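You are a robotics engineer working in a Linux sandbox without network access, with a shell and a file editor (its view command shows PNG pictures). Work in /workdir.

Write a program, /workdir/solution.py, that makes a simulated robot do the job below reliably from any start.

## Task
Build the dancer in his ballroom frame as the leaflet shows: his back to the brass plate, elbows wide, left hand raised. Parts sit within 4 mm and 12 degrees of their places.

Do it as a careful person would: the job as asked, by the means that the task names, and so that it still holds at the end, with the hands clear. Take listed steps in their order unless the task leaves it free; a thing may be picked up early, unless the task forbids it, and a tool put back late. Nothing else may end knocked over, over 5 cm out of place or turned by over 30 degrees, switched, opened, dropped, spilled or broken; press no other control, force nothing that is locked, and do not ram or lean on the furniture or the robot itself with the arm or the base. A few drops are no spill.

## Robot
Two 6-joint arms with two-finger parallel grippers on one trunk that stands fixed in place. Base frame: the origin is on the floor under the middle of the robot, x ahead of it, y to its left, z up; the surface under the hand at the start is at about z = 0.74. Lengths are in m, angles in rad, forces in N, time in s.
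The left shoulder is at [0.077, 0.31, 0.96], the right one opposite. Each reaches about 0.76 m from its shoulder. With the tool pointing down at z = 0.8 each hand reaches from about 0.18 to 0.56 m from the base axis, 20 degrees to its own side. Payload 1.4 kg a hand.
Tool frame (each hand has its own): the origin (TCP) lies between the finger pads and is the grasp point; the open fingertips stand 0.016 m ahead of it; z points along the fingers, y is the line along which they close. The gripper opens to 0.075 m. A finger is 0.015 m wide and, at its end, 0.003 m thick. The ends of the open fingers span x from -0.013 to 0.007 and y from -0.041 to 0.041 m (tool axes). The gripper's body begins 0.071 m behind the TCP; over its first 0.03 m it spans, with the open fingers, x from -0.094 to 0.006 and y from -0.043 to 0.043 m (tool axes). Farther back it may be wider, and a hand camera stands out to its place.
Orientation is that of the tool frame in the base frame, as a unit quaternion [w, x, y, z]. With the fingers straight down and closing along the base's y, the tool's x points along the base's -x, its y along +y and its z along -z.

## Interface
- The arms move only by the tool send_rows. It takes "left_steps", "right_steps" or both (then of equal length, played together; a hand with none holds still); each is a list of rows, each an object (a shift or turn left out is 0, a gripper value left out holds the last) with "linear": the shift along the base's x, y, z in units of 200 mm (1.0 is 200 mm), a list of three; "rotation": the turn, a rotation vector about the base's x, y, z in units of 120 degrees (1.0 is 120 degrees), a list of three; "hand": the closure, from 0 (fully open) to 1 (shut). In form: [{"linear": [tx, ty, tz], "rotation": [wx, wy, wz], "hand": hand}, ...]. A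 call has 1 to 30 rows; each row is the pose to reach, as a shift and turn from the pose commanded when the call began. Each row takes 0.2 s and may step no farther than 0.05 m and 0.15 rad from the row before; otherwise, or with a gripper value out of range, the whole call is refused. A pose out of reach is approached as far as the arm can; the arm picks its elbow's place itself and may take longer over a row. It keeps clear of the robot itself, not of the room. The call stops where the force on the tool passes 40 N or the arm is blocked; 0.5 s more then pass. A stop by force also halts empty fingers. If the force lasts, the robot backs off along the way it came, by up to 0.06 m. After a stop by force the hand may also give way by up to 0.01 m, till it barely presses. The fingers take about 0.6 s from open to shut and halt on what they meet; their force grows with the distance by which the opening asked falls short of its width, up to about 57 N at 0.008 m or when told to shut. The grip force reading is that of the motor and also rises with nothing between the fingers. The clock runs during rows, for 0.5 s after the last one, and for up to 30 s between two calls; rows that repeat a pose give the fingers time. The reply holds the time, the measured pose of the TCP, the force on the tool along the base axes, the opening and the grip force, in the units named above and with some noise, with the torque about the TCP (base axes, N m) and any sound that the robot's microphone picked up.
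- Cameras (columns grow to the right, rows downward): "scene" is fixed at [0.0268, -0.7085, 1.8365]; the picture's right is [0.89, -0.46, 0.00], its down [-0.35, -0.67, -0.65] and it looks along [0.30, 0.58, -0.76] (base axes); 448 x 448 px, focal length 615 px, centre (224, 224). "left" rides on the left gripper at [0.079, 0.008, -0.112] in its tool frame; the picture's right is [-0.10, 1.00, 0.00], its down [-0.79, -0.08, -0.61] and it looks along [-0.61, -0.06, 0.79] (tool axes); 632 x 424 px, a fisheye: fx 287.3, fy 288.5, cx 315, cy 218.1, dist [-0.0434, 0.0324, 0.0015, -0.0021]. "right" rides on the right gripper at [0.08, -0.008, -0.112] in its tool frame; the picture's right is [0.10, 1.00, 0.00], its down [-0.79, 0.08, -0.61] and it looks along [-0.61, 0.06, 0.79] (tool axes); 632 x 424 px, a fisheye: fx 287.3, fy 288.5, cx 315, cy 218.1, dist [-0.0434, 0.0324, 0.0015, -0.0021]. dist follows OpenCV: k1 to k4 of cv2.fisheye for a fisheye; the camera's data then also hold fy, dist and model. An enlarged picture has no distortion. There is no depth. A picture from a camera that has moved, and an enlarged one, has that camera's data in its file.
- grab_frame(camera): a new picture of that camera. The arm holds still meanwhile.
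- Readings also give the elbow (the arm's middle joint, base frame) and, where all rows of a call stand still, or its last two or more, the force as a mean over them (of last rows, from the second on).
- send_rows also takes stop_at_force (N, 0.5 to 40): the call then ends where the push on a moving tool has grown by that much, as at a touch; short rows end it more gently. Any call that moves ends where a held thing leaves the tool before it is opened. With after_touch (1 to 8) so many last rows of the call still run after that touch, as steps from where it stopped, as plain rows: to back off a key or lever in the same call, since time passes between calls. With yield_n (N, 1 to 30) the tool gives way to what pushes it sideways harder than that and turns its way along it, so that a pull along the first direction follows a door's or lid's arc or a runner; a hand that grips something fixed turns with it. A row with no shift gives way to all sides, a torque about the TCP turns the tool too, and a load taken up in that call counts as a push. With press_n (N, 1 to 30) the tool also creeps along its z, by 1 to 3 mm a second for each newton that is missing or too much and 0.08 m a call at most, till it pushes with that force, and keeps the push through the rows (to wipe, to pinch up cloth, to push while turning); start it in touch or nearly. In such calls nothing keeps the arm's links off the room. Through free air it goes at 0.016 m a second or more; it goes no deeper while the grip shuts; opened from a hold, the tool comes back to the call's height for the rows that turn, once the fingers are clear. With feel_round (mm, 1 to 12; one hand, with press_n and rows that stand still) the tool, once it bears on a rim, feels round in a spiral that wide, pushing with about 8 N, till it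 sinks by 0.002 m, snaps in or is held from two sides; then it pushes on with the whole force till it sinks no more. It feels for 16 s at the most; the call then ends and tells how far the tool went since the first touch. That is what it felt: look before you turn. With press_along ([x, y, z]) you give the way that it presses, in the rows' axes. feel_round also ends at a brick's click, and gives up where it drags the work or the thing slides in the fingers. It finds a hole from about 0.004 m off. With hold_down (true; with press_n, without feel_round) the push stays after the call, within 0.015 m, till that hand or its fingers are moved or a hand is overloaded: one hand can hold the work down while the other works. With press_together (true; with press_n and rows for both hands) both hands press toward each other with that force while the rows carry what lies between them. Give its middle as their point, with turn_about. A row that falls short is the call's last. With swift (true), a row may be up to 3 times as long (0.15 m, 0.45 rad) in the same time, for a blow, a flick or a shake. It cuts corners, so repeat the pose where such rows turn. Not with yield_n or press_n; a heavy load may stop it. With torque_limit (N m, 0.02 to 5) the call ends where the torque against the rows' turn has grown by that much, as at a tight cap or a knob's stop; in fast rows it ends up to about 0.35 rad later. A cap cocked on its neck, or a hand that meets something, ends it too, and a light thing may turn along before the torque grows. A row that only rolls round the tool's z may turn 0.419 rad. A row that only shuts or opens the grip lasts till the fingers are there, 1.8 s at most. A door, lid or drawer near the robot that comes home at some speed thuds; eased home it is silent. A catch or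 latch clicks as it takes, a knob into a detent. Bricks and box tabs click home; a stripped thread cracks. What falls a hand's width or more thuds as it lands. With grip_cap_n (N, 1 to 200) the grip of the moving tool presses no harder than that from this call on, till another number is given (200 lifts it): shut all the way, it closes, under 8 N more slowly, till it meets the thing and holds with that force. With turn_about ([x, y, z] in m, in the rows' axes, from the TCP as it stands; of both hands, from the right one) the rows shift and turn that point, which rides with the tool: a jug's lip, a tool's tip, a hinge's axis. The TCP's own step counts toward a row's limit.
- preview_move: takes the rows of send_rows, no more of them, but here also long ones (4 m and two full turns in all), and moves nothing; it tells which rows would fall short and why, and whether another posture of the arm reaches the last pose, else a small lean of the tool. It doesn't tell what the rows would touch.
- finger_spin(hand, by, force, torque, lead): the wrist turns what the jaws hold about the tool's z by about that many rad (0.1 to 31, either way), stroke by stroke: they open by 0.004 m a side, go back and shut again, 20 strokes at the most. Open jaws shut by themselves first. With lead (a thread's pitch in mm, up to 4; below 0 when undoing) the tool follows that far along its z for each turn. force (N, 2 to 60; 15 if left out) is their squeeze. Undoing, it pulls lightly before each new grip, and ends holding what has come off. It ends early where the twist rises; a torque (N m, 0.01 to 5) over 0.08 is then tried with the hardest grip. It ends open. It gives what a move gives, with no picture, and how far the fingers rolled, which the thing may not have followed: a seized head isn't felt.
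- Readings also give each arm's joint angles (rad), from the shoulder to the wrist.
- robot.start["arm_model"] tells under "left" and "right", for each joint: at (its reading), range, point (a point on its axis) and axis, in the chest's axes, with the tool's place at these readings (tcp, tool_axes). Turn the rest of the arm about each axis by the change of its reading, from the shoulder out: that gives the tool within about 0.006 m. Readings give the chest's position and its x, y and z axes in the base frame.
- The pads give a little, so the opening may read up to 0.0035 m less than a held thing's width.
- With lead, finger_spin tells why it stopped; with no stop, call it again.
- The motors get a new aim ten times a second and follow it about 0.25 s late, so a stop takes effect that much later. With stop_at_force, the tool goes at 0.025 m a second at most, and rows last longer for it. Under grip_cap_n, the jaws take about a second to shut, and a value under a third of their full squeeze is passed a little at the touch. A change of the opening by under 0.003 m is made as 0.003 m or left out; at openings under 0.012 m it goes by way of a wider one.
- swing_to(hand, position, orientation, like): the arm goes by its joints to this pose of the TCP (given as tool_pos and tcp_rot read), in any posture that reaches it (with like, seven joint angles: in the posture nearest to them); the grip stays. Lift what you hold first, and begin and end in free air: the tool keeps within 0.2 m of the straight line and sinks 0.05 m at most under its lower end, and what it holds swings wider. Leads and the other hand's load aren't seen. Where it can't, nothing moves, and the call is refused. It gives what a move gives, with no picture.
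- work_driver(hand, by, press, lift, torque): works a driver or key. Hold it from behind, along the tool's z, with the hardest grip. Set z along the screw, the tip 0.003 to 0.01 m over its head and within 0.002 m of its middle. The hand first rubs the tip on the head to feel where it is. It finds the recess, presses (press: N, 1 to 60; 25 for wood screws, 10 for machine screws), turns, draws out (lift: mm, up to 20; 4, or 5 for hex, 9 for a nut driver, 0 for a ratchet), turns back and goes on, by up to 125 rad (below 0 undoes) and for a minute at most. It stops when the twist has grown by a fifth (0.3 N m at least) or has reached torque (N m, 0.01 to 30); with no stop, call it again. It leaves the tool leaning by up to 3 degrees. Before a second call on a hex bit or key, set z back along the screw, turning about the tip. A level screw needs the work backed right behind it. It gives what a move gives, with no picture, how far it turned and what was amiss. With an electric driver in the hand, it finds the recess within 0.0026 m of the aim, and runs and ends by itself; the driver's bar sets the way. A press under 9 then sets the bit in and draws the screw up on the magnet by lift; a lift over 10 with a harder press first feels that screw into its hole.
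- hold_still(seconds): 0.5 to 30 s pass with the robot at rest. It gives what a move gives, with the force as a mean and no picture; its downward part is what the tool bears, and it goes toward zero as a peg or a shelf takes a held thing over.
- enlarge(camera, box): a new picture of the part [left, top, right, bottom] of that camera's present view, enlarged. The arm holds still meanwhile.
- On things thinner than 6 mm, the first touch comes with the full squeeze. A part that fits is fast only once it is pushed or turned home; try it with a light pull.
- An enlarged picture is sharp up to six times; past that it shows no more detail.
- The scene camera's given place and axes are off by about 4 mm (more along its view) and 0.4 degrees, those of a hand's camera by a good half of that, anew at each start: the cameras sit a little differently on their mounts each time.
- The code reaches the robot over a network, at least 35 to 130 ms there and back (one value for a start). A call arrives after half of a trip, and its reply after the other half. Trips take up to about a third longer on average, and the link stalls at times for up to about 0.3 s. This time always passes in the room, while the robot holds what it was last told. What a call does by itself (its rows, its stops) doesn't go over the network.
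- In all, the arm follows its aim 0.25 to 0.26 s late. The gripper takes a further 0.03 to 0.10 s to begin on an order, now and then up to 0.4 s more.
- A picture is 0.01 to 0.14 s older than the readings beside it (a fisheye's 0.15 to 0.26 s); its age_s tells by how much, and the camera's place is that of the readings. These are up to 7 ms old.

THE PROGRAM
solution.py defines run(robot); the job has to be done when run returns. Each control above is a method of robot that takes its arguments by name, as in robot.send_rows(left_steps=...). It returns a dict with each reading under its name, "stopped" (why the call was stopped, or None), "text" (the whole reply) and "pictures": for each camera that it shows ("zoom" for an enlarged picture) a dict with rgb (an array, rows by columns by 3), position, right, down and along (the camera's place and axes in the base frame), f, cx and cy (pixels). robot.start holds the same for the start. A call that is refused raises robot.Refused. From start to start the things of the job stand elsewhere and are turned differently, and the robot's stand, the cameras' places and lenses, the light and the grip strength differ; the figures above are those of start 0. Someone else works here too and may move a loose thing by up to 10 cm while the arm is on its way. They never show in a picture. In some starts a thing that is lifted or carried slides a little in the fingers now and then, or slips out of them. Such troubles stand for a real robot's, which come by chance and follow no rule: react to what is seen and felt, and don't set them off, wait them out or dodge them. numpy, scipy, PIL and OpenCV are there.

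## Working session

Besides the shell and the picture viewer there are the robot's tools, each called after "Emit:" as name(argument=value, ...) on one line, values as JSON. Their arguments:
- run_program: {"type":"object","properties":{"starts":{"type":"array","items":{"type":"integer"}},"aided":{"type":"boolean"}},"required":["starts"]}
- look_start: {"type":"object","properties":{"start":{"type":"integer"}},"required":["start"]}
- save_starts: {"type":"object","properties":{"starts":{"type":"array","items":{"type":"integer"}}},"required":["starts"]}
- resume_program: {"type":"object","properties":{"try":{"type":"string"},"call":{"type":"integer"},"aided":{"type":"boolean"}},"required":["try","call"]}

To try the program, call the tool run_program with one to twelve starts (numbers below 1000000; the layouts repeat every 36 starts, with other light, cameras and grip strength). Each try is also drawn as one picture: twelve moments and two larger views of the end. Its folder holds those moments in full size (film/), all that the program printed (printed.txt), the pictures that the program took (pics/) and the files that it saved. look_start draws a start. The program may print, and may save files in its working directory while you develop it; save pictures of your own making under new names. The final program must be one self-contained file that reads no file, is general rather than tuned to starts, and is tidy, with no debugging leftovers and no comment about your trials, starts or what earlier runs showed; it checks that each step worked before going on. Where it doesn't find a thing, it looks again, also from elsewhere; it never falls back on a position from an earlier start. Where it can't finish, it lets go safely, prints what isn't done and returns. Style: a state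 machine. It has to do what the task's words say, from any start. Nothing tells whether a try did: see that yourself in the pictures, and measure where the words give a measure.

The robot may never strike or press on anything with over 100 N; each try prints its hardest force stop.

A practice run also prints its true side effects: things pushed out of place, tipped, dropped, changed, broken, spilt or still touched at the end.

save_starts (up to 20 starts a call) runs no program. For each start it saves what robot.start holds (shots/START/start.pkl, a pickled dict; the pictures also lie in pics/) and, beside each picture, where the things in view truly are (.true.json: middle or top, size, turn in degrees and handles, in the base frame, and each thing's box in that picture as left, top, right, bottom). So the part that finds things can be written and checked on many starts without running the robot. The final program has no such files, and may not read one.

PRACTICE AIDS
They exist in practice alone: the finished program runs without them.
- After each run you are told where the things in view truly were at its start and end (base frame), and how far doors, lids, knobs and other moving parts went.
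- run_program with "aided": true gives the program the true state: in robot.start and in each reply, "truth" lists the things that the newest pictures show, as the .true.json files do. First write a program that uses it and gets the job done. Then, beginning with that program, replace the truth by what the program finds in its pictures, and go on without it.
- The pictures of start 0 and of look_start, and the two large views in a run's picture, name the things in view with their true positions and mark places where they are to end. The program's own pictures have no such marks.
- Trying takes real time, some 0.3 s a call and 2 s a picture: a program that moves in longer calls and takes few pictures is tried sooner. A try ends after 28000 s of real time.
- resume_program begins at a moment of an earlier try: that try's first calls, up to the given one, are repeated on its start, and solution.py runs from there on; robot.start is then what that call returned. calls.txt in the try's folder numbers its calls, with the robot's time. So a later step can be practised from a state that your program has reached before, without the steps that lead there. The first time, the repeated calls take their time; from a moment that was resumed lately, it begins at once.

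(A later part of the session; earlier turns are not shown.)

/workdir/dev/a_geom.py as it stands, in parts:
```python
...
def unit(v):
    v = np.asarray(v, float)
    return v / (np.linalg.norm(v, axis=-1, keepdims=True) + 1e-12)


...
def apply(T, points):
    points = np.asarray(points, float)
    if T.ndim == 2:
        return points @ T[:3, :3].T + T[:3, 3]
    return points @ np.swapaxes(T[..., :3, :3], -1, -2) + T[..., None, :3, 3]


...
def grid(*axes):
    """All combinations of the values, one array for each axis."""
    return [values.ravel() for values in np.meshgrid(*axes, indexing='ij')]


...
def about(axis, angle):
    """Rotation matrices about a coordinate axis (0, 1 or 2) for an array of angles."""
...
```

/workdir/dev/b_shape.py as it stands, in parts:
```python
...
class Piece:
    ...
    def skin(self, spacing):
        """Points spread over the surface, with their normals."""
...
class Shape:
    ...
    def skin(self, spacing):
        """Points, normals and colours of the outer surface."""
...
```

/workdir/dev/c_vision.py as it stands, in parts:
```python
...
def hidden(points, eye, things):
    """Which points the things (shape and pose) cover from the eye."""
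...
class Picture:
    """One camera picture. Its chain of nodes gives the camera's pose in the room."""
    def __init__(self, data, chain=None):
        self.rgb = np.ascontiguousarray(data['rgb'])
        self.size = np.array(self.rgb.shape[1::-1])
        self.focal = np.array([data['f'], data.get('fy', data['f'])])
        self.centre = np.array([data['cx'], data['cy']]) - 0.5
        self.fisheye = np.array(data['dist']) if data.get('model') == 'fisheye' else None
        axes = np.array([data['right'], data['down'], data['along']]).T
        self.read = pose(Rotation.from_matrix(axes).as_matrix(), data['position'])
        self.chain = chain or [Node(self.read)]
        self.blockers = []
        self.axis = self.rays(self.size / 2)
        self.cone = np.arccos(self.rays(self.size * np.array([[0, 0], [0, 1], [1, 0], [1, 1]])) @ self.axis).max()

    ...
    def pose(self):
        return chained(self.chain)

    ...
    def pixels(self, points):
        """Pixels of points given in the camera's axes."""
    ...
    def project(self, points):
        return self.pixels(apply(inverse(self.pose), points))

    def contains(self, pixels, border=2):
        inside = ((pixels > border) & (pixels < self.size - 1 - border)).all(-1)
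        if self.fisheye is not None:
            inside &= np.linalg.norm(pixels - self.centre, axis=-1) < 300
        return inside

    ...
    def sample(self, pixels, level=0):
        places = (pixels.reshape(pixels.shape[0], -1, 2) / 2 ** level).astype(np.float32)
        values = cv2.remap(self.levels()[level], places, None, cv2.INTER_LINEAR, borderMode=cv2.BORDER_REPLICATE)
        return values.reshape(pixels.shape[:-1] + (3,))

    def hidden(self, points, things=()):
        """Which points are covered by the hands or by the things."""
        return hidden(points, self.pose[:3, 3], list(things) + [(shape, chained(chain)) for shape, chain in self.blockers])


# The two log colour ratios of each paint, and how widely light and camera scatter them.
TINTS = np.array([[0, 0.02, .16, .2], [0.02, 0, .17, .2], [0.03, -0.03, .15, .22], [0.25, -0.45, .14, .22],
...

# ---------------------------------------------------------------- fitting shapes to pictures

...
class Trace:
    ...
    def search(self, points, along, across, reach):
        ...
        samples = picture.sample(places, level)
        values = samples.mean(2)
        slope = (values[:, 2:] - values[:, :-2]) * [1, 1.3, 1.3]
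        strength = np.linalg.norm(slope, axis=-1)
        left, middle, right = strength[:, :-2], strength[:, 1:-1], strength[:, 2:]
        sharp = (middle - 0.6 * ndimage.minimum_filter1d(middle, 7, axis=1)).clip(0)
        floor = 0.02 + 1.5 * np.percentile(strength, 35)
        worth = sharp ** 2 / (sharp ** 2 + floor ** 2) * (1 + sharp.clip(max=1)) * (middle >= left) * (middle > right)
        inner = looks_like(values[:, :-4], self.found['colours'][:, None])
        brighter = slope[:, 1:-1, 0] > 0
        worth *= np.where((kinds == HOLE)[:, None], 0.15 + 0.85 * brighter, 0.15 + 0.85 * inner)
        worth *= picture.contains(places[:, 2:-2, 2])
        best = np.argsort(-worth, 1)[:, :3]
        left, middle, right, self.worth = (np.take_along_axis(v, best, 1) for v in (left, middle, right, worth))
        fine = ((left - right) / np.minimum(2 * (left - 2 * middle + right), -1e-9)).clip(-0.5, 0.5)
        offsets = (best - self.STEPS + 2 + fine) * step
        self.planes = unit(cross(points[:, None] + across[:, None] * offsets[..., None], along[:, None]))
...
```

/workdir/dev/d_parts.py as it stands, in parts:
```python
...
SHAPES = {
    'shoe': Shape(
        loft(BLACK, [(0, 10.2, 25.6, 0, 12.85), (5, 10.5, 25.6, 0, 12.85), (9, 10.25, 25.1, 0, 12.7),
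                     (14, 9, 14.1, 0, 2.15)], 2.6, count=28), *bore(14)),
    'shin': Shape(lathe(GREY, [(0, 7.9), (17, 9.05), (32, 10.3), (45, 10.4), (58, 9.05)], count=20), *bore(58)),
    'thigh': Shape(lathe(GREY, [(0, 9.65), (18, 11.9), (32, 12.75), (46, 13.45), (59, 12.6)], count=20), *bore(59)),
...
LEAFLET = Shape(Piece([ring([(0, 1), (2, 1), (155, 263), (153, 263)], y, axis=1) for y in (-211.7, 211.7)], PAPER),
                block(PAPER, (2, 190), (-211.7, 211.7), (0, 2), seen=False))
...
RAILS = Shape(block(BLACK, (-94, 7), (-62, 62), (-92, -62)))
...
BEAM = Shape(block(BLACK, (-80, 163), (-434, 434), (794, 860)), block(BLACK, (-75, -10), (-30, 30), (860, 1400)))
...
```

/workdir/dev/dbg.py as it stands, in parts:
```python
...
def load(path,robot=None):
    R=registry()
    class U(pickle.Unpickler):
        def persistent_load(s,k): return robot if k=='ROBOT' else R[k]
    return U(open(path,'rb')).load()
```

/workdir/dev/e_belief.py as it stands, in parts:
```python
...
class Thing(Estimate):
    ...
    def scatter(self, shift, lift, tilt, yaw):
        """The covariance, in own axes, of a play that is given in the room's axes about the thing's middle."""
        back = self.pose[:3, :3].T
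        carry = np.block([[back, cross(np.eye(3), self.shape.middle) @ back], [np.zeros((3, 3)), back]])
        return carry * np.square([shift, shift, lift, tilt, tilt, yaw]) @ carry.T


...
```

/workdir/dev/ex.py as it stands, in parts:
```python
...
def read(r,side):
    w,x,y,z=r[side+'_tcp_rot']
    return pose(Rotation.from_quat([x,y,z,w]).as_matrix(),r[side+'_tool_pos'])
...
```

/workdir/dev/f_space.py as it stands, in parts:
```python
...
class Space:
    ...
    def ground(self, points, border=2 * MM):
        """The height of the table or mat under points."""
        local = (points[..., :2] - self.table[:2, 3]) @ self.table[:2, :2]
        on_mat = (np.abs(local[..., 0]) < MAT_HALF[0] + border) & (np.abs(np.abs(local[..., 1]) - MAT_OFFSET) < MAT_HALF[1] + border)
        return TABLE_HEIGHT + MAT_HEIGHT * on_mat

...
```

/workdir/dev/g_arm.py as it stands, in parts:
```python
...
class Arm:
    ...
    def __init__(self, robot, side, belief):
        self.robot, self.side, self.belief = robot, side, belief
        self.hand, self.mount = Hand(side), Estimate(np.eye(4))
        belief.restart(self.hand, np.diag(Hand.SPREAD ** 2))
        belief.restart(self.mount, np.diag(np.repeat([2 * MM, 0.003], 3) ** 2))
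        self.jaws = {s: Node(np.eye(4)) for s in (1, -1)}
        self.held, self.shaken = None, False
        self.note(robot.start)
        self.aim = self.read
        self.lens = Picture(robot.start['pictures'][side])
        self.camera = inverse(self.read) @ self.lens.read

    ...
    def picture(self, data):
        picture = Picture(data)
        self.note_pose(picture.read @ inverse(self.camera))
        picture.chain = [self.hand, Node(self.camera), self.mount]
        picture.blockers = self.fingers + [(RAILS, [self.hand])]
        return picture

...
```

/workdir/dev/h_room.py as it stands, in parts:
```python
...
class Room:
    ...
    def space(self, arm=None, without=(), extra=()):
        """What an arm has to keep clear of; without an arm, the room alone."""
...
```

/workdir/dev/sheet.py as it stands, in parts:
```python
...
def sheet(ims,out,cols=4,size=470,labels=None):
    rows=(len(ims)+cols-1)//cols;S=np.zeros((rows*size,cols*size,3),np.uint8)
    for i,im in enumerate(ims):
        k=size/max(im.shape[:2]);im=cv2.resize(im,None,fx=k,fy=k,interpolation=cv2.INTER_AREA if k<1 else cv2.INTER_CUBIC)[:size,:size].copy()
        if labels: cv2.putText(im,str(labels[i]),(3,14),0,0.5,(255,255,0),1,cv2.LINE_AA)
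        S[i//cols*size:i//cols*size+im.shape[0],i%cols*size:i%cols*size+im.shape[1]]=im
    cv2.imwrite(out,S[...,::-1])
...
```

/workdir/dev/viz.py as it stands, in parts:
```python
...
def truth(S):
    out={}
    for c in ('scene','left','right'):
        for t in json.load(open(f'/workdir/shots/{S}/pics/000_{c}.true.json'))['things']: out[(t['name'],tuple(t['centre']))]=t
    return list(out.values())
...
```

Emit:
run_program(starts=[0,1,2,3,6,11,12,15,17])

```text
start 0: the program ran to its end; ended at 85 s after 100 calls; force stops 0; side effects: none; picture: runs/012_start0/film.png
truly, at the start (base frame, m): figure plinth middle [0.384, 0.175, 0.822], turned -106.0 degrees; toy shoe middle [0.278, 0.451, 0.753], turned -116.0 degrees; toy shoe middle [0.339, 0.007, 0.755], turned -5.0 degrees; pelvis block middle [0.54, 0.38, 0.785], turned -90.0 degrees; chest block middle [0.54, -0.025, 0.795], turned -90.0 degrees; waist ring middle [0.368, 0.556, 0.751], turned 71.0 degrees; waist ring middle [0.277, -0.161, 0.751], turned -46.0 degrees; left scapula middle [0.44, 0.348, 0.754], turned -11.0 degrees; right scapula middle [0.457, -0.018, 0.775], turned -90.0 degrees; upper arm middle [0.388, 0.392, 0.757], turned 90.0 degrees; upper arm middle [0.388, -0.027, 0.757], turned -90.0 degrees; raised forearm middle [0.459, 0.464, 0.777], turned -169.0 degrees; level forearm middle [0.352, -0.214, 0.749], turned -6.0 degrees; raised hand middle [0.459, 0.541, 0.766], turned 88.0 degrees; level hand middle [0.422, -0.187, 0.758], turned 45.0 degrees; neck ring middle [0.377, 0.463, 0.753], turned -58.0 degrees
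truly, at the end (base frame, m): figure plinth middle [0.384, 0.175, 0.822], turned -106.0 degrees; toy shoe middle [0.278, 0.451, 0.753], turned -116.0 degrees; toy shoe middle [0.339, 0.007, 0.755], turned -5.0 degrees; pelvis block middle [0.54, 0.38, 0.785], turned -90.0 degrees; chest block middle [0.54, -0.025, 0.795], turned -90.0 degrees; waist ring middle [0.368, 0.556, 0.751], turned 71.0 degrees; waist ring middle [0.277, -0.161, 0.751], turned -46.0 degrees; left scapula middle [0.44, 0.348, 0.754], turned -11.0 degrees; right scapula middle [0.457, -0.018, 0.775], turned -90.0 degrees; upper arm middle [0.388, 0.392, 0.757], turned 90.0 degrees; upper arm middle [0.388, -0.027, 0.757], turned -90.0 degrees; raised forearm middle [0.459, 0.464, 0.777], turned -169.0 degrees; level forearm middle [0.352, -0.214, 0.749], turned -6.0 degrees; raised hand middle [0.459, 0.541, 0.766], turned 88.0 degrees; level hand middle [0.422, -0.187, 0.758], turned 45.0 degrees; neck ring middle [0.377, 0.463, 0.753], turned -58.0 degrees

start 1: the program ran to its end; ended at 83 s after 97 calls; force stops 0; side effects: none; picture: runs/012_start1/film.png
truly, at the start (base frame, m): figure plinth middle [0.325, 0.101, 0.822], turned -121.0 degrees; toy shoe middle [0.221, 0.32, 0.755], turned -90.0 degrees; toy shoe middle [0.208, -0.049, 0.755], turned -91.0 degrees; pelvis block middle [0.422, 0.29, 0.785], turned 79.0 degrees; chest block middle [0.528, -0.086, 0.764], turned -107.0 degrees; waist ring middle [0.214, 0.399, 0.753], turned 127.0 degrees; waist ring middle [0.205, -0.118, 0.753], turned -91.0 degrees; left scapula middle [0.296, 0.364, 0.754], turned -44.0 degrees; right scapula middle [0.343, -0.064, 0.775], turned -91.0 degrees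; upper arm middle [0.328, 0.264, 0.749], turned 176.0 degrees; upper arm middle [0.274, -0.072, 0.757], turned -91.0 degrees; raised forearm middle [0.32, 0.532, 0.769], turned 171.0 degrees; level forearm middle [0.241, -0.269, 0.749], turned 104.0 degrees; raised hand middle [0.422, 0.363, 0.766], turned -17.0 degrees; level hand middle [0.369, -0.231, 0.758], turned 74.0 degrees; neck ring middle [0.287, 0.488, 0.753], turned -32.0 degrees
truly, at the end (base frame, m): figure plinth middle [0.325, 0.101, 0.822], turned -121.0 degrees; toy shoe middle [0.221, 0.32, 0.755], turned -90.0 degrees; toy shoe middle [0.208, -0.049, 0.755], turned -91.0 degrees; pelvis block middle [0.422, 0.29, 0.785], turned 79.0 degrees; chest block middle [0.528, -0.086, 0.764], turned -107.0 degrees; waist ring middle [0.214, 0.399, 0.753], turned 127.0 degrees; waist ring middle [0.205, -0.118, 0.753], turned -91.0 degrees; left scapula middle [0.296, 0.364, 0.754], turned -44.0 degrees; right scapula middle [0.343, -0.064, 0.775], turned -91.0 degrees; upper arm middle [0.328, 0.264, 0.749], turned 176.0 degrees; upper arm middle [0.274, -0.072, 0.757], turned -91.0 degrees; raised forearm middle [0.32, 0.532, 0.769], turned 171.0 degrees; level forearm middle [0.241, -0.269, 0.749], turned 104.0 degrees; raised hand middle [0.422, 0.363, 0.766], turned -17.0 degrees; level hand middle [0.369, -0.231, 0.758], turned 74.0 degrees; neck ring middle [0.287, 0.488, 0.753], turned -32.0 degrees

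start 2: the program ran to its end; ended at 88 s after 97 calls; force stops 0; side effects: none; picture: runs/012_start2/film.png
truly, at the start (base frame, m): figure plinth middle [0.409, 0.163, 0.822], turned -91.0 degrees; toy shoe middle [0.278, 0.34, 0.752], turned -20.0 degrees; toy shoe middle [0.322, 0.012, 0.755], turned 178.0 degrees; pelvis block middle [0.53, 0.365, 0.785], turned 162.0 degrees; chest block middle [0.558, -0.025, 0.795], turned 99.0 degrees; waist ring middle [0.32, 0.44, 0.753], turned -90.0 degrees; waist ring middle [0.269, -0.147, 0.75], turned -48.0 degrees; left scapula middle [0.423, 0.383, 0.754], turned -93.0 degrees; right scapula middle [0.504, 0.037, 0.759], turned 65.0 degrees; upper arm middle [0.428, 0.314, 0.749], turned -167.0 degrees; upper arm middle [0.388, -0.027, 0.757], turned -90.0 degrees; raised forearm middle [0.397, 0.574, 0.769], turned 14.0 degrees; level forearm middle [0.474, -0.213, 0.749], turned -107.0 degrees; raised hand middle [0.505, 0.43, 0.766], turned 167.0 degrees; level hand middle [0.373, -0.209, 0.751], turned -99.0 degrees; neck ring middle [0.344, 0.593, 0.745], turned -69.0 degrees
truly, at the end (base frame, m): figure plinth middle [0.409, 0.163, 0.822], turned -91.0 degrees; toy shoe middle [0.278, 0.34, 0.752], turned -20.0 degrees; toy shoe middle [0.322, 0.012, 0.755], turned 178.0 degrees; pelvis block middle [0.53, 0.365, 0.785], turned 162.0 degrees; chest block middle [0.558, -0.025, 0.795], turned 99.0 degrees; waist ring middle [0.32, 0.44, 0.753], turned -90.0 degrees; waist ring middle [0.269, -0.147, 0.75], turned -48.0 degrees; left scapula middle [0.423, 0.383, 0.754], turned -93.0 degrees; right scapula middle [0.504, 0.037, 0.759], turned 65.0 degrees; upper arm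 middle [0.428, 0.314, 0.749], turned -167.0 degrees; upper arm middle [0.388, -0.027, 0.757], turned -90.0 degrees; raised forearm middle [0.397, 0.574, 0.769], turned 14.0 degrees; raised hand middle [0.505, 0.43, 0.766], turned 167.0 degrees; level hand middle [0.373, -0.209, 0.751], turned -99.0 degrees; neck ring middle [0.344, 0.593, 0.745], turned -69.0 degrees; toy head middle [0.391, -0.139, 0.769], turned 93.0 degrees

start 3: the program ran to its end; ended at 84 s after 89 calls; force stops 0; side effects: none; picture: runs/012_start3/film.png
truly, at the start (base frame, m): figure plinth middle [0.338, 0.177, 0.822], turned -12.0 degrees; toy shoe middle [0.204, 0.344, 0.755], turned 73.0 degrees; toy shoe middle [0.197, 0.005, 0.755], turned -115.0 degrees; pelvis block middle [0.492, 0.381, 0.782], turned -143.0 degrees; chest block middle [0.44, -0.01, 0.795], turned -88.0 degrees; waist ring middle [0.222, 0.439, 0.753], turned -90.0 degrees; waist ring middle [0.223, -0.069, 0.753], turned -88.0 degrees; left scapula middle [0.23, 0.246, 0.746], turned 163.0 degrees; right scapula middle [0.357, -0.006, 0.775], turned -88.0 degrees; upper arm middle [0.29, 0.391, 0.757], turned 90.0 degrees; upper arm middle [0.288, -0.019, 0.757], turned -88.0 degrees; raised forearm middle [0.351, 0.534, 0.777], turned 176.0 degrees; level forearm middle [0.326, -0.208, 0.749], turned -136.0 degrees; raised hand middle [0.383, 0.582, 0.758], turned 29.0 degrees; level hand middle [0.177, -0.121, 0.747], turned -97.0 degrees; neck ring middle [0.21, 0.586, 0.745], turned -58.0 degrees
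truly, at the end (base frame, m): figure plinth middle [0.338, 0.177, 0.822], turned -12.0 degrees; toy shoe middle [0.204, 0.344, 0.755], turned 73.0 degrees; toy shoe middle [0.197, 0.005, 0.755], turned -115.0 degrees; pelvis block middle [0.492, 0.381, 0.782], turned -143.0 degrees; chest block middle [0.44, -0.01, 0.795], turned -88.0 degrees; waist ring middle [0.222, 0.439, 0.753], turned -90.0 degrees; waist ring middle [0.223, -0.069, 0.753], turned -88.0 degrees; left scapula middle [0.23, 0.246, 0.746], turned 163.0 degrees; right scapula middle [0.357, -0.006, 0.775], turned -88.0 degrees; upper arm middle [0.29, 0.391, 0.757], turned 90.0 degrees; upper arm middle [0.288, -0.019, 0.757], turned -88.0 degrees; raised forearm middle [0.351, 0.534, 0.777], turned 176.0 degrees; level forearm middle [0.326, -0.208, 0.749], turned -136.0 degrees; raised hand middle [0.383, 0.582, 0.758], turned 29.0 degrees; level hand middle [0.177, -0.121, 0.747], turned -97.0 degrees; neck ring middle [0.21, 0.586, 0.745], turned -58.0 degrees

start 6: the program ran to its end; ended at 83 s after 100 calls; force stops 0; side effects: none; picture: runs/012_start6/film.png
truly, at the start (base frame, m): figure plinth middle [0.276, 0.115, 0.822], turned -20.0 degrees; toy shoe middle [0.221, 0.32, 0.755], turned -90.0 degrees; toy shoe middle [0.226, -0.029, 0.755], turned 71.0 degrees; pelvis block middle [0.467, 0.408, 0.785], turned 114.0 degrees; chest block middle [0.422, -0.055, 0.795], turned -67.0 degrees; waist ring middle [0.278, 0.492, 0.753], turned -8.0 degrees; waist ring middle [0.432, -0.266, 0.745], turned -179.0 degrees; left scapula middle [0.357, 0.328, 0.775], turned -90.0 degrees; right scapula middle [0.357, -0.068, 0.775], turned -90.0 degrees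; upper arm middle [0.274, 0.248, 0.749], turned -52.0 degrees; upper arm middle [0.301, -0.08, 0.757], turned -111.0 degrees; raised forearm middle [0.216, 0.544, 0.769], turned 7.0 degrees; level forearm middle [0.313, -0.268, 0.749], turned -166.0 degrees; raised hand middle [0.289, 0.375, 0.766], turned 106.0 degrees; level hand middle [0.231, -0.188, 0.762], turned -70.0 degrees; neck ring middle [0.367, 0.394, 0.753], turned -48.0 degrees
truly, at the end (base frame, m): figure plinth middle [0.353, 0.094, 0.822], turned -20.0 degrees; toy shoe middle [0.221, 0.32, 0.755], turned -90.0 degrees; toy shoe middle [0.226, -0.029, 0.755], turned 71.0 degrees; pelvis block middle [0.467, 0.408, 0.785], turned 114.0 degrees; chest block middle [0.422, -0.055, 0.795], turned -67.0 degrees; waist ring middle [0.278, 0.492, 0.753], turned -8.0 degrees; waist ring middle [0.432, -0.266, 0.745], turned -179.0 degrees; left scapula middle [0.357, 0.328, 0.775], turned -90.0 degrees; right scapula middle [0.357, -0.068, 0.775], turned -90.0 degrees; upper arm middle [0.274, 0.248, 0.749], turned -52.0 degrees; upper arm middle [0.301, -0.08, 0.757], turned -111.0 degrees; raised forearm middle [0.216, 0.544, 0.769], turned 7.0 degrees; level forearm middle [0.313, -0.268, 0.749], turned -166.0 degrees; raised hand middle [0.289, 0.375, 0.766], turned 106.0 degrees; level hand middle [0.231, -0.188, 0.762], turned -70.0 degrees; toy head middle [0.504, -0.247, 0.761], turned 65.0 degrees

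start 11: the program ran to its end; ended at 87 s after 97 calls; force stops 0; side effects: none; picture: runs/012_start11/film.png
truly, at the start (base frame, m): figure plinth middle [0.477, 0.169, 0.822], turned -156.0 degrees; toy shoe middle [0.371, 0.37, 0.755], turned -90.0 degrees; toy shoe middle [0.387, -0.023, 0.755], turned 159.0 degrees; pelvis block middle [0.638, 0.416, 0.782], turned -54.0 degrees; chest block middle [0.599, -0.035, 0.795], turned 38.0 degrees; waist ring middle [0.351, 0.487, 0.753], turned 77.0 degrees; waist ring middle [0.417, -0.11, 0.753], turned 175.0 degrees; left scapula middle [0.467, 0.281, 0.746], turned -171.0 degrees; right scapula middle [0.509, 0.064, 0.746], turned -14.0 degrees; upper arm middle [0.438, 0.393, 0.757], turned 90.0 degrees; upper arm middle [0.438, -0.027, 0.757], turned -90.0 degrees; raised forearm middle [0.483, 0.555, 0.769], turned -57.0 degrees; level forearm middle [0.524, -0.169, 0.757], turned -157.0 degrees; raised hand middle [0.53, 0.501, 0.766], turned 132.0 degrees; level hand middle [0.327, -0.198, 0.751], turned -7.0 degrees; neck ring middle [0.534, 0.457, 0.753], turned -122.0 degrees
truly, at the end (base frame, m): figure plinth middle [0.477, 0.169, 0.822], turned -156.0 degrees; toy shoe middle [0.371, 0.37, 0.755], turned -90.0 degrees; toy shoe middle [0.387, -0.023, 0.755], turned 159.0 degrees; pelvis block middle [0.638, 0.416, 0.782], turned -54.0 degrees; chest block middle [0.599, -0.035, 0.795], turned 38.0 degrees; waist ring middle [0.351, 0.487, 0.753], turned 77.0 degrees; waist ring middle [0.417, -0.11, 0.753], turned 175.0 degrees; left scapula middle [0.467, 0.281, 0.746], turned -171.0 degrees; right scapula middle [0.509, 0.064, 0.746], turned -14.0 degrees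; upper arm middle [0.438, 0.393, 0.757], turned 90.0 degrees; upper arm middle [0.438, -0.027, 0.757], turned -90.0 degrees; raised forearm middle [0.483, 0.555, 0.769], turned -57.0 degrees; level forearm middle [0.524, -0.169, 0.757], turned -157.0 degrees; raised hand middle [0.53, 0.501, 0.766], turned 132.0 degrees; level hand middle [0.327, -0.198, 0.751], turned -7.0 degrees; neck ring middle [0.534, 0.457, 0.753], turned -122.0 degrees

start 12: the program ran to its end; ended at 84 s after 98 calls; force stops 0; side effects: none; picture: runs/012_start12/film.png
truly, at the start (base frame, m): figure plinth middle [0.415, 0.2, 0.822], turned 119.0 degrees; toy shoe middle [0.581, 0.521, 0.752], turned -179.0 degrees; toy shoe middle [0.298, -0.032, 0.755], turned -47.0 degrees; pelvis block middle [0.563, 0.364, 0.785], turned 7.0 degrees; chest block middle [0.535, -0.025, 0.795], turned -90.0 degrees; waist ring middle [0.385, 0.471, 0.753], turned 38.0 degrees; waist ring middle [0.325, -0.214, 0.745], turned -135.0 degrees; left scapula middle [0.457, 0.378, 0.775], turned -90.0 degrees; right scapula middle [0.433, -0.004, 0.766], turned -144.0 degrees; upper arm middle [0.388, 0.392, 0.757], turned 90.0 degrees; upper arm middle [0.383, -0.027, 0.757], turned -90.0 degrees; raised forearm middle [0.465, 0.589, 0.769], turned 48.0 degrees; level forearm middle [0.599, -0.151, 0.75], turned 117.0 degrees; raised hand middle [0.376, 0.543, 0.766], turned -54.0 degrees; level hand middle [0.302, -0.099, 0.759], turned 165.0 degrees; neck ring middle [0.465, 0.539, 0.753], turned 64.0 degrees
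truly, at the end (base frame, m): figure plinth middle [0.415, 0.2, 0.822], turned 119.0 degrees; toy shoe middle [0.581, 0.521, 0.752], turned -179.0 degrees; toy shoe middle [0.298, -0.032, 0.755], turned -47.0 degrees; pelvis block middle [0.563, 0.364, 0.785], turned 7.0 degrees; chest block middle [0.535, -0.025, 0.795], turned -90.0 degrees; waist ring middle [0.385, 0.471, 0.753], turned 38.0 degrees; waist ring middle [0.325, -0.214, 0.745], turned -135.0 degrees; left scapula middle [0.457, 0.378, 0.775], turned -90.0 degrees; right scapula middle [0.433, -0.004, 0.766], turned -144.0 degrees; upper arm middle [0.388, 0.392, 0.757], turned 90.0 degrees; upper arm middle [0.383, -0.027, 0.757], turned -90.0 degrees; raised forearm middle [0.465, 0.589, 0.769], turned 48.0 degrees; level forearm middle [0.599, -0.151, 0.75], turned 117.0 degrees; raised hand middle [0.376, 0.543, 0.766], turned -54.0 degrees; level hand middle [0.302, -0.099, 0.759], turned 165.0 degrees; neck ring middle [0.465, 0.539, 0.753], turned 64.0 degrees

start 15: the program ran to its end; ended at 86 s after 100 calls; force stops 0; side effects: none; picture: runs/012_start15/film.png
truly, at the start (base frame, m): figure plinth middle [0.392, 0.163, 0.822], turned 32.0 degrees; toy shoe middle [0.231, 0.379, 0.754], turned -60.0 degrees; toy shoe middle [0.44, 0.033, 0.751], turned 91.0 degrees; pelvis block middle [0.479, 0.394, 0.785], turned 60.0 degrees; chest block middle [0.598, -0.048, 0.761], turned -97.0 degrees; waist ring middle [0.265, 0.592, 0.745], turned -19.0 degrees; waist ring middle [0.545, -0.13, 0.745], turned 107.0 degrees; left scapula middle [0.257, 0.295, 0.746], turned 114.0 degrees; right scapula middle [0.407, -0.018, 0.775], turned -90.0 degrees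; upper arm middle [0.412, 0.299, 0.749], turned -17.0 degrees; upper arm middle [0.338, -0.027, 0.757], turned -90.0 degrees; raised forearm middle [0.427, 0.552, 0.769], turned -94.0 degrees; level forearm middle [0.27, -0.069, 0.757], turned -139.0 degrees; raised hand middle [0.292, 0.475, 0.766], turned 49.0 degrees; level hand middle [0.284, -0.138, 0.761], turned -156.0 degrees; neck ring middle [0.38, 0.45, 0.753], turned -102.0 degrees
truly, at the end (base frame, m): figure plinth middle [0.392, 0.163, 0.822], turned 32.0 degrees; toy shoe middle [0.231, 0.379, 0.754], turned -60.0 degrees; toy shoe middle [0.44, 0.033, 0.751], turned 91.0 degrees; pelvis block middle [0.479, 0.394, 0.785], turned 60.0 degrees; chest block middle [0.598, -0.048, 0.761], turned -97.0 degrees; waist ring middle [0.265, 0.592, 0.745], turned -19.0 degrees; waist ring middle [0.545, -0.13, 0.745], turned 107.0 degrees; left scapula middle [0.257, 0.295, 0.746], turned 114.0 degrees; right scapula middle [0.407, -0.018, 0.775], turned -90.0 degrees; upper arm middle [0.412, 0.299, 0.749], turned -17.0 degrees; upper arm middle [0.338, -0.027, 0.757], turned -90.0 degrees; raised forearm middle [0.427, 0.552, 0.769], turned -94.0 degrees; level forearm middle [0.27, -0.069, 0.757], turned -139.0 degrees; raised hand middle [0.292, 0.475, 0.766], turned 49.0 degrees; level hand middle [0.284, -0.138, 0.761], turned -156.0 degrees; neck ring middle [0.38, 0.45, 0.753], turned -102.0 degrees

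start 17: the program ran to its end; ended at 82 s after 95 calls; force stops 0; side effects: none; picture: runs/012_start17/film.png
truly, at the start (base frame, m): figure plinth middle [0.351, 0.141, 0.822], turned 50.0 degrees; toy shoe middle [0.244, 0.323, 0.747], turned 89.0 degrees; toy shoe middle [0.211, 0.033, 0.753], turned 16.0 degrees; pelvis block middle [0.425, 0.314, 0.78], turned -5.0 degrees; chest block middle [0.555, -0.008, 0.757], turned 95.0 degrees; waist ring middle [0.266, 0.522, 0.753], turned 83.0 degrees; waist ring middle [0.363, -0.182, 0.753], turned -69.0 degrees; left scapula middle [0.341, 0.316, 0.745], turned -109.0 degrees; right scapula middle [0.357, -0.018, 0.775], turned -90.0 degrees; upper arm middle [0.288, 0.392, 0.757], turned 90.0 degrees; upper arm middle [0.288, -0.027, 0.757], turned -90.0 degrees; raised forearm middle [0.176, 0.601, 0.749], turned 20.0 degrees; level forearm middle [0.345, -0.102, 0.757], turned 1.0 degrees; raised hand middle [0.255, 0.582, 0.758], turned -70.0 degrees; level hand middle [0.186, -0.217, 0.751], turned -167.0 degrees; neck ring middle [0.349, 0.532, 0.753], turned -19.0 degrees
truly, at the end (base frame, m): figure plinth middle [0.351, 0.141, 0.822], turned 50.0 degrees; toy shoe middle [0.244, 0.323, 0.747], turned 89.0 degrees; toy shoe middle [0.211, 0.033, 0.753], turned 16.0 degrees; pelvis block middle [0.425, 0.314, 0.78], turned -5.0 degrees; chest block middle [0.555, -0.008, 0.757], turned 95.0 degrees; waist ring middle [0.266, 0.522, 0.753], turned 83.0 degrees; waist ring middle [0.363, -0.182, 0.753], turned -69.0 degrees; left scapula middle [0.341, 0.316, 0.745], turned -109.0 degrees; right scapula middle [0.357, -0.018, 0.775], turned -90.0 degrees; upper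 arm middle [0.288, 0.392, 0.757], turned 90.0 degrees; upper arm middle [0.288, -0.027, 0.757], turned -90.0 degrees; raised forearm middle [0.176, 0.601, 0.749], turned 20.0 degrees; level forearm middle [0.345, -0.102, 0.757], turned 1.0 degrees; raised hand middle [0.255, 0.582, 0.758], turned -70.0 degrees; level hand middle [0.186, -0.217, 0.751], turned -167.0 degrees; neck ring middle [0.349, 0.532, 0.753], turned -19.0 degrees
```

```bash
cd /workdir/dev
cat > t9.py <<'E'
from viz import *
from h_room import *
import dbg,sys,collections
V=collections.defaultdict(list)
for S in(0,1,2,3,6,11,12,15,17):
    R,store=dbg.load(f'../runs/012_start{S}/survey.pkl');sp=R.space();out={'left':[],'right':[]}
    C={0:(.43,.18),1:(.33,.13),2:(.43,.18),3:(.33,.18),6:(.33,.13),11:(.48,.18),12:(.43,.18),15:(.38,.18),17:(.33,.18)}[S]
    x,y=grid(np.arange(-.18,.18,.008),np.arange(-.55,.55,.008));G=apply(R.table.T,np.stack([x,y,0*x],1));mat=sp.ground(G,.01)>.741;inner=sp.ground(G,-.01)>.741
    G[:,2]=sp.ground(G)
    parts=[]
    for t in truth(S):
        k={'toy shoe':'shoe','pelvis block':'pelvis','chest block':'chest'}.get(t['name'],t['name'])
        if k in SHAPES and t['tilt']==0 and S!=3:
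            c=np.array(t['centre']);c[:2]+=R.table.T[:2,3]-C;s=SHAPES[k];T=pose(about(2,t['yaw']*DEG),c)@pose(position=-s.middle);parts.append((k,s,T))
    for p,h,j in store:
        if h=='start': continue
        uv=p.project(G);ok=p.contains(uv)
        ok[ok]=~p.hidden(G[ok],[(BEAM,np.eye(4))])
        if (ok&~mat).sum()<50: continue
        tab=np.median(p.sample(uv[ok&~mat][None],1)[0],0);out[h].append(tab)
        if (ok&inner).sum()>50: V['mat'].append(np.median(p.sample(uv[ok&inner][None],1)[0],0)-tab)
        if j is None: continue
        for k,s,T in parts:
            P,N,col=s.skin(.003);P=apply(T,P);N=N@T[:3,:3].T;e=p.pose[:3,3];f=np.sum(N*unit(e-P),1)>.6;uv=p.project(P);f&=p.contains(uv)
            if f.sum()<10: continue
            f[f]=~p.hidden(P[f]+N[f]*.001,[(s,T),(BEAM,np.eye(4))])
            for c in set(col[f]):
                if (f&(col==c)).sum()>8: V[(int(c),k)]+=list(p.sample(uv[f&(col==c)][None])[0]-tab)
    for h in out: print(S,h,np.mean(out[h],0),np.std(out[h],0),end=' | ')
    print(R.table.T[:2,3]-C)
for k in sorted(V,key=str): A=np.array(V[k]);print(k,len(A),*np.percentile(A,[10,50,90],axis=0).T)
E
python3 t9.py
```

```text
0 left [ 4.86  0.04 -0.08] [0.08 0.01 0.02] | 0 right [ 4.84  0.06 -0.08] [0.07 0.01 0.01] | [-0.01  0.  ]
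1 left [ 4.74  0.05 -0.05] [0.1  0.02 0.02] | 1 right [ 4.6   0.02 -0.01] [0.1  0.02 0.01] | [-0.01 -0.01]
2 left [ 4.65  0.03 -0.08] [0.13 0.01 0.01] | 2 right [ 4.61  0.06 -0.09] [0.1  0.01 0.01] | [-0.   -0.01]
3 left [ 4.85  0.06 -0.05] [0.18 0.02 0.02] | 3 right [ 4.75 -0.01 -0.01] [0.1  0.02 0.02] | [-0.  0.]
6 left [4.64 0.02 0.01] [0.11 0.02 0.02] | 6 right [4.64 0.02 0.01] [0.09 0.02 0.02] | [ 0. -0.]
11 left [ 4.97  0.03 -0.01] [0.14 0.01 0.02] | 11 right [4.9 0.  0. ] [0.12 0.01 0.01] | [-0.   -0.01]
12 left [ 4.69  0.03 -0.02] [0.13 0.02 0.02] | 12 right [ 4.78  0.04 -0.05] [0.12 0.01 0.01] | [-0.    0.01]
15 left [ 5.08  0.05 -0.06] [0.08 0.01 0.01] | 15 right [ 4.84  0.1  -0.07] [0.09 0.   0.01] | [-0.01  0.  ]
17 left [ 4.94  0.03 -0.03] [0.09 0.01 0.01] | 17 right [ 4.73  0.02 -0.02] [0.07 0.01 0.01] | [-0.    0.01]
(0, 'pelvis') 7318 [-0.52 -0.07  0.15] [-0.04  0.    0.04] [-0.03  0.04  0.08]
(1, 'chest') 62 [-1.16 -0.55  0.42] [0.   0.03 0.05] [-0.06 -0.03  0.01]
(1, 'shoe') 6073 [-1.34 -0.56 -0.28] [-0.28  0.01  0.07] [-0.06  0.01  0.06]
(2, 'chest') 6426 [-0.07  0.4   0.62] [-0.02  0.02  0.06] [-0.07 -0.02  0.03]
(2, 'upper arm') 8032 [-0.35  0.54  0.81] [-0.1  -0.01  0.06] [-0.08 -0.    0.05]
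(2, 'waist ring') 10910 [-0.4   0.54  0.79] [-0.12 -0.02  0.04] [-0.05  0.01  0.05]
(3, 'level forearm') 3725 [-0.4   0.31  0.53] [0.   0.17 0.23] [-0.36 -0.28 -0.05]
(3, 'neck ring') 1231 [-0.57 -0.26  0.3 ] [-0.35  0.07  0.25] [-0.43 -0.24 -0.02]
(3, 'raised forearm') 1228 [-0.32 -0.08  0.07] [-0.    0.2   0.25] [-0.41 -0.3  -0.  ]
(3, 'raised hand') 837 [-0.45 -0.15  0.23] [-0.26  0.19  0.27] [-0.44 -0.33 -0.03]
(3, 'upper arm') 6351 [-0.54  0.08  0.46] [-0.25  0.19  0.26] [-0.4  -0.3  -0.05]
(4, 'left scapula') 1032 [-0.51 -0.08  0.11] [0.18 0.92 1.01] [-0.19 -0.08 -0.03]
(4, 'right scapula') 2044 [-0.79 -0.1   0.05] [0.24 0.88 1.02] [-0.18 -0.07 -0.03]
(7, 'chest') 688 [-0.3   0.11  0.48] [-0.05  0.01  0.06] [-0.06 -0.01  0.03]
(7, 'level forearm') 9 [-0.04  0.12  0.29] [0.12 0.19 0.21] [-0.32 -0.28 -0.25]
(7, 'pelvis') 551 [-0.51 -0.31  0.02] [-0.14 -0.02  0.03] [-0.1  -0.    0.06]
(7, 'raised forearm') 18 [-0.69  0.01  0.05] [-0.01 -0.    0.01] [-0.01  0.    0.07]
(7, 'upper arm') 38 [-0.28 -0.08  0.33] [0.04 0.18 0.25] [-0.39 -0.27 -0.02]
mat 555 [-0.38 -0.27 -0.16] [-0.37 -0.34 -0.31] [-0.06 -0.04 -0.02]
```

```bash
cd /workdir/dev; python3 - <<'E'
s=open('c_vision.py').read()
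a=s.index('# The two log colour ratios');b=s.index('# ---------------------------------------------------------------- fitting')
s=s[:a]+'''# Each paint against the table's grey: log brightness and the two log colour ratios, then how widely they scatter.
PAINTS = np.array([[-0.1, 0, 0.04, 0.45, 0.09, 0.09], [-0.8, 0, 0.01, 0.5, 0.1, 0.1], [0.55, 0, 0, 0.4, 0.09, 0.09],
                   [0.1, 0.2, -0.31, 0.6, 0.09, 0.12], [-0.15, 0.9, -0.08, 0.6, 0.25, 0.15], [-0.27, -0.34, -0.04, 0.4, 0.13, 0.12],
                   [-0.25, 0.32, -0.12, 0.45, 0.12, 0.11], [0, 0, 0, 1.5, 0.2, 0.25], [0.25, 0.2, -0.7, 0.6, 0.15, 0.3],
                   [0.5, 0.04, -0.06, 0.28, 0.1, 0.1], [0.1, -0.22, 0.22, 0.6, 0.15, 0.15]], np.float32)


def looks_like(values, colours, leeway=(1, 1, 1)):
    """How well sampled values match the paints, from 0 to 1."""
    paint = PAINTS[colours]
    away = ((values - paint[..., :3]) / (paint[..., 3:] * np.float32(leeway))) ** 2
    return 1 / (1 + (away.sum(-1) / 2) ** 2)


'''+s[b:]
s=s.replace("inner = looks_like(values[:, :-4], self.found['colours'][:, None])","inner = looks_like(values[:, :-4], self.found['colours'][:, None], (3, 1.5, 1.5))")
s=s.replace("        self.blockers = []\n","        self.blockers, self.grey = [], np.zeros(3, np.float32)\n")
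s=s.replace("return values.reshape(pixels.shape[:-1] + (3,))","return values.reshape(pixels.shape[:-1] + (3,)) - self.grey")
open('c_vision.py','w').write(s)
s=open('g_arm.py').read()
s=s.replace("        picture.blockers = self.fingers + [(RAILS, [self.hand])]\n","        picture.blockers, picture.grey = self.fingers + [(RAILS, [self.hand])], self.grey\n")
s=s.replace("        self.lens = Picture(","        self.grey = np.array([4.8, 0.04, -0.04], np.float32)    # the table's colour in this camera\n        self.lens = Picture(")
open('g_arm.py','w').write(s)
E
cat > sv.py <<'E'
from viz import *
from h_room import *
import dbg,sys,collections
CEN={0: [0.43, 0.18], 1: [0.33, 0.13], 2: [0.43, 0.18], 3: [0.33, 0.18], 4: [0.48, 0.18], 5: [0.43, 0.18], 6: [0.33, 0.13], 7: [0.43, 0.08], 8: [0.43, 0.18], 9: [0.43, 0.08], 10: [0.38, 0.08], 11: [0.48, 0.18], 12: [0.43, 0.18], 13: [0.48, 0.13], 14: [0.48, 0.13], 15: [0.38, 0.18], 16: [0.48, 0.18], 17: [0.33, 0.18]}
def survey(S):
    R,store=dbg.load(f'/workdir/runs/012_start{S}/survey.pkl');sp=R.space();R.unknown=[]
    x,y=grid(np.arange(-.18,.18,.008),np.arange(-.55,.55,.008));G=apply(R.table.T,np.stack([x,y,0*x],1));G=G[sp.ground(G,.01)<.741];V={'left':[],'right':[]}
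    store[0]=(store[0][0],'left',None);store[1]=(store[1][0],'right',None)
    for p,h,j in store:
        p.grey=np.zeros(3,np.float32)
        if j is None:
            uv=p.project(G);ok=p.contains(uv);ok[ok]=~p.hidden(G[ok],[(BEAM,np.eye(4))]);V[h]+=list(p.sample(uv[ok][None],1)[0])
    for arm in R.arms: arm.grey=np.median(V[arm.side],0)
    for p,h,j in store: p.grey=R.arms[h=='right'].grey
    return R,store
def true_parts(S,R):
    out=[]
    for t in truth(S):
        k={'toy shoe':'shoe','pelvis block':'pelvis','chest block':'chest','figure plinth':'plinth'}.get(t['name'],t['name'])
        c=np.array(t['centre']);c[:2]+=R.table.T[:2,3]-CEN[S];out.append((k,c,t['yaw'],t['tilt']))
    return out
ALL=(0,1,2,3,6,11,12,15,17)
E
cat > t10.py <<'E'
from sv import *
V=collections.defaultdict(list)
LF={0:(198,-272,-.7),1:(224,-275,-8.6),3:(265,-277,2.5),11:(205,-283,2.2),15:(264,-247,-.9)}
for S in LF:
    R,store=survey(S);k,c,yaw,_=[t for t in true_parts(S,R) if t[0]=='plinth'][0];T=pose(about(2,yaw*DEG),[c[0],c[1],.74])
    x,y=grid(np.arange(-70,70,10),np.arange(-30,55,10));A=apply(T,np.stack([x,y,0*x+16],1)*MM)
    x,y=grid(np.arange(-45,45,5),[-54,-49,-44]);B=apply(T,np.stack([x,y,0*x+16],1)*MM)
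    C=apply(R.table.T@pose(about(2,LF[S][2]*DEG),np.array([*LF[S][:2],0])*MM),LEAFLET.pieces[0].skin(.02)[0])
    for p,h,j in store:
        if j is None:
            for n,P in(('brown',A),('brass',B),('paper',C)):
                uv=p.project(P);ok=p.contains(uv);ok[ok]=~p.hidden(P[ok])
                if ok.any(): V[n,S]+=list(p.sample(uv[ok][None],0)[0])
for k in sorted(V,key=str): A=np.array(V[k]);print(k,len(A),*np.percentile(A,[15,50,85],axis=0).T)
R,store=survey(6)
sheet([p.rgb for p,h,j in store if j is None and h=='left'][:6],'/tmp/a.png',3,420)
E
python3 t10.py; head -12 ../runs/012_start6/log.txt | cut -c1-100
```

```text
('brass', 0) 613 [-0.19 -0.02  0.12] [0.2  0.21 0.23] [-0.74 -0.68 -0.62]
('brass', 1) 729 [-0.35 -0.08  0.13] [0.17 0.2  0.23] [-0.72 -0.65 -0.22]
('brass', 11) 780 [-0.27 -0.06  0.12] [0.17 0.2  0.23] [-0.69 -0.63 -0.52]
('brass', 15) 676 [-0.32 -0.07  0.1 ] [0.18 0.2  0.23] [-0.73 -0.68 -0.56]
('brass', 3) 872 [-0.43 -0.12  0.16] [0.16 0.2  0.25] [-0.66 -0.57 -0.28]
('brown', 0) 1551 [-0.52 -0.37 -0.22] [0.24 0.29 0.32] [-0.19 -0.14 -0.09]
('brown', 1) 1693 [-0.5  -0.3  -0.14] [0.2  0.25 0.31] [-0.19 -0.13 -0.06]
('brown', 11) 1760 [-0.52 -0.32 -0.12] [0.21 0.27 0.34] [-0.2  -0.12 -0.05]
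('brown', 15) 1839 [-0.49 -0.29 -0.14] [0.23 0.29 0.34] [-0.21 -0.15 -0.09]
('brown', 3) 2152 [-0.44 -0.23 -0.05] [0.22 0.29 0.34] [-0.23 -0.15 -0.07]
('paper', 0) 4964 [0.09 0.41 0.51] [0.02 0.04 0.06] [-0.06 -0.04 -0.02]
('paper', 1) 3721 [-0.06  0.41  0.58] [0.   0.03 0.07] [-0.07 -0.04 -0.01]
('paper', 11) 3963 [0.03 0.41 0.58] [0.01 0.03 0.06] [-0.06 -0.04 -0.01]
('paper', 15) 3533 [-0.04  0.31  0.56] [-0.01  0.02  0.06] [-0.06 -0.04 -0.02]
('paper', 3) 3489 [0.03 0.38 0.59] [-0.    0.03  0.07] [-0.09 -0.05 -0.02]
dict_values([0.737847959145504, 0.7368368772300503]) dict_values([0.7372470707708891, 0.733764403067
[6 t=0 real=22 cpu=2 mem=142] left 0 [0, 3, 6] eye [0.26 0.39 1.05] corr [-1.64  0.44 -0.71 -9.03  8
[11 t=0 real=35 cpu=2 mem=142] left 1 [1, 2, 4] eye [0.16 0.43 1.08] corr [-1.86  0.6   0.45  1.69 -
[16 t=0 real=45 cpu=2 mem=149] left 5 [5, 7, 8] eye [0.25 0.47 1.09] corr [ 2.85  0.08  2.37  0.16 1
[20 t=0 real=52 cpu=2 mem=157] left 0 [0, 3] eye [0.19 0.26 1.09] corr [ 0.06  2.33 -0.53 -9.72 -0.0
[26 t=0 real=62 cpu=2 mem=164] left 1 [1, 2, 4, 5] eye [0.2  0.23 1.09] corr [ 1.3   0.42 -1.05 -3.4
[31 t=0 real=73 cpu=3 mem=170] left 6 [3, 6, 7] eye [0.36 0.22 1.06] corr [ 0.4  -0.4  -0.02  3.7  -
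[35 t=0 real=80 cpu=3 mem=174] left 8 [5, 8] eye [0.45 0.34 1.09] corr [ 3.28  0.2  -0.67 -0.82  9.5
[38 t=0 real=87 cpu=3 mem=178] left 0 [0] eye [0.21 0.08 1.08] corr [ -0.67   0.67   0.7   -5.85 -14
[43 t=0 real=101 cpu=3 mem=181] left 1 [1, 2, 4] eye [0.39 0.29 1.06] corr [ 2.15  1.83  0.01 -5.4  
[46 t=0 real=108 cpu=3 mem=184] left 6 [6] eye [0.53 0.04 1.06] corr [-0.93  0.92 -1.23  3.84 -0.1  
[50 t=0 real=119 cpu=3 mem=187] left 7 [7, 8] eye [0.5  0.49 1.07] corr [ 0.93  2.76  0.91 -9.8  13.
```

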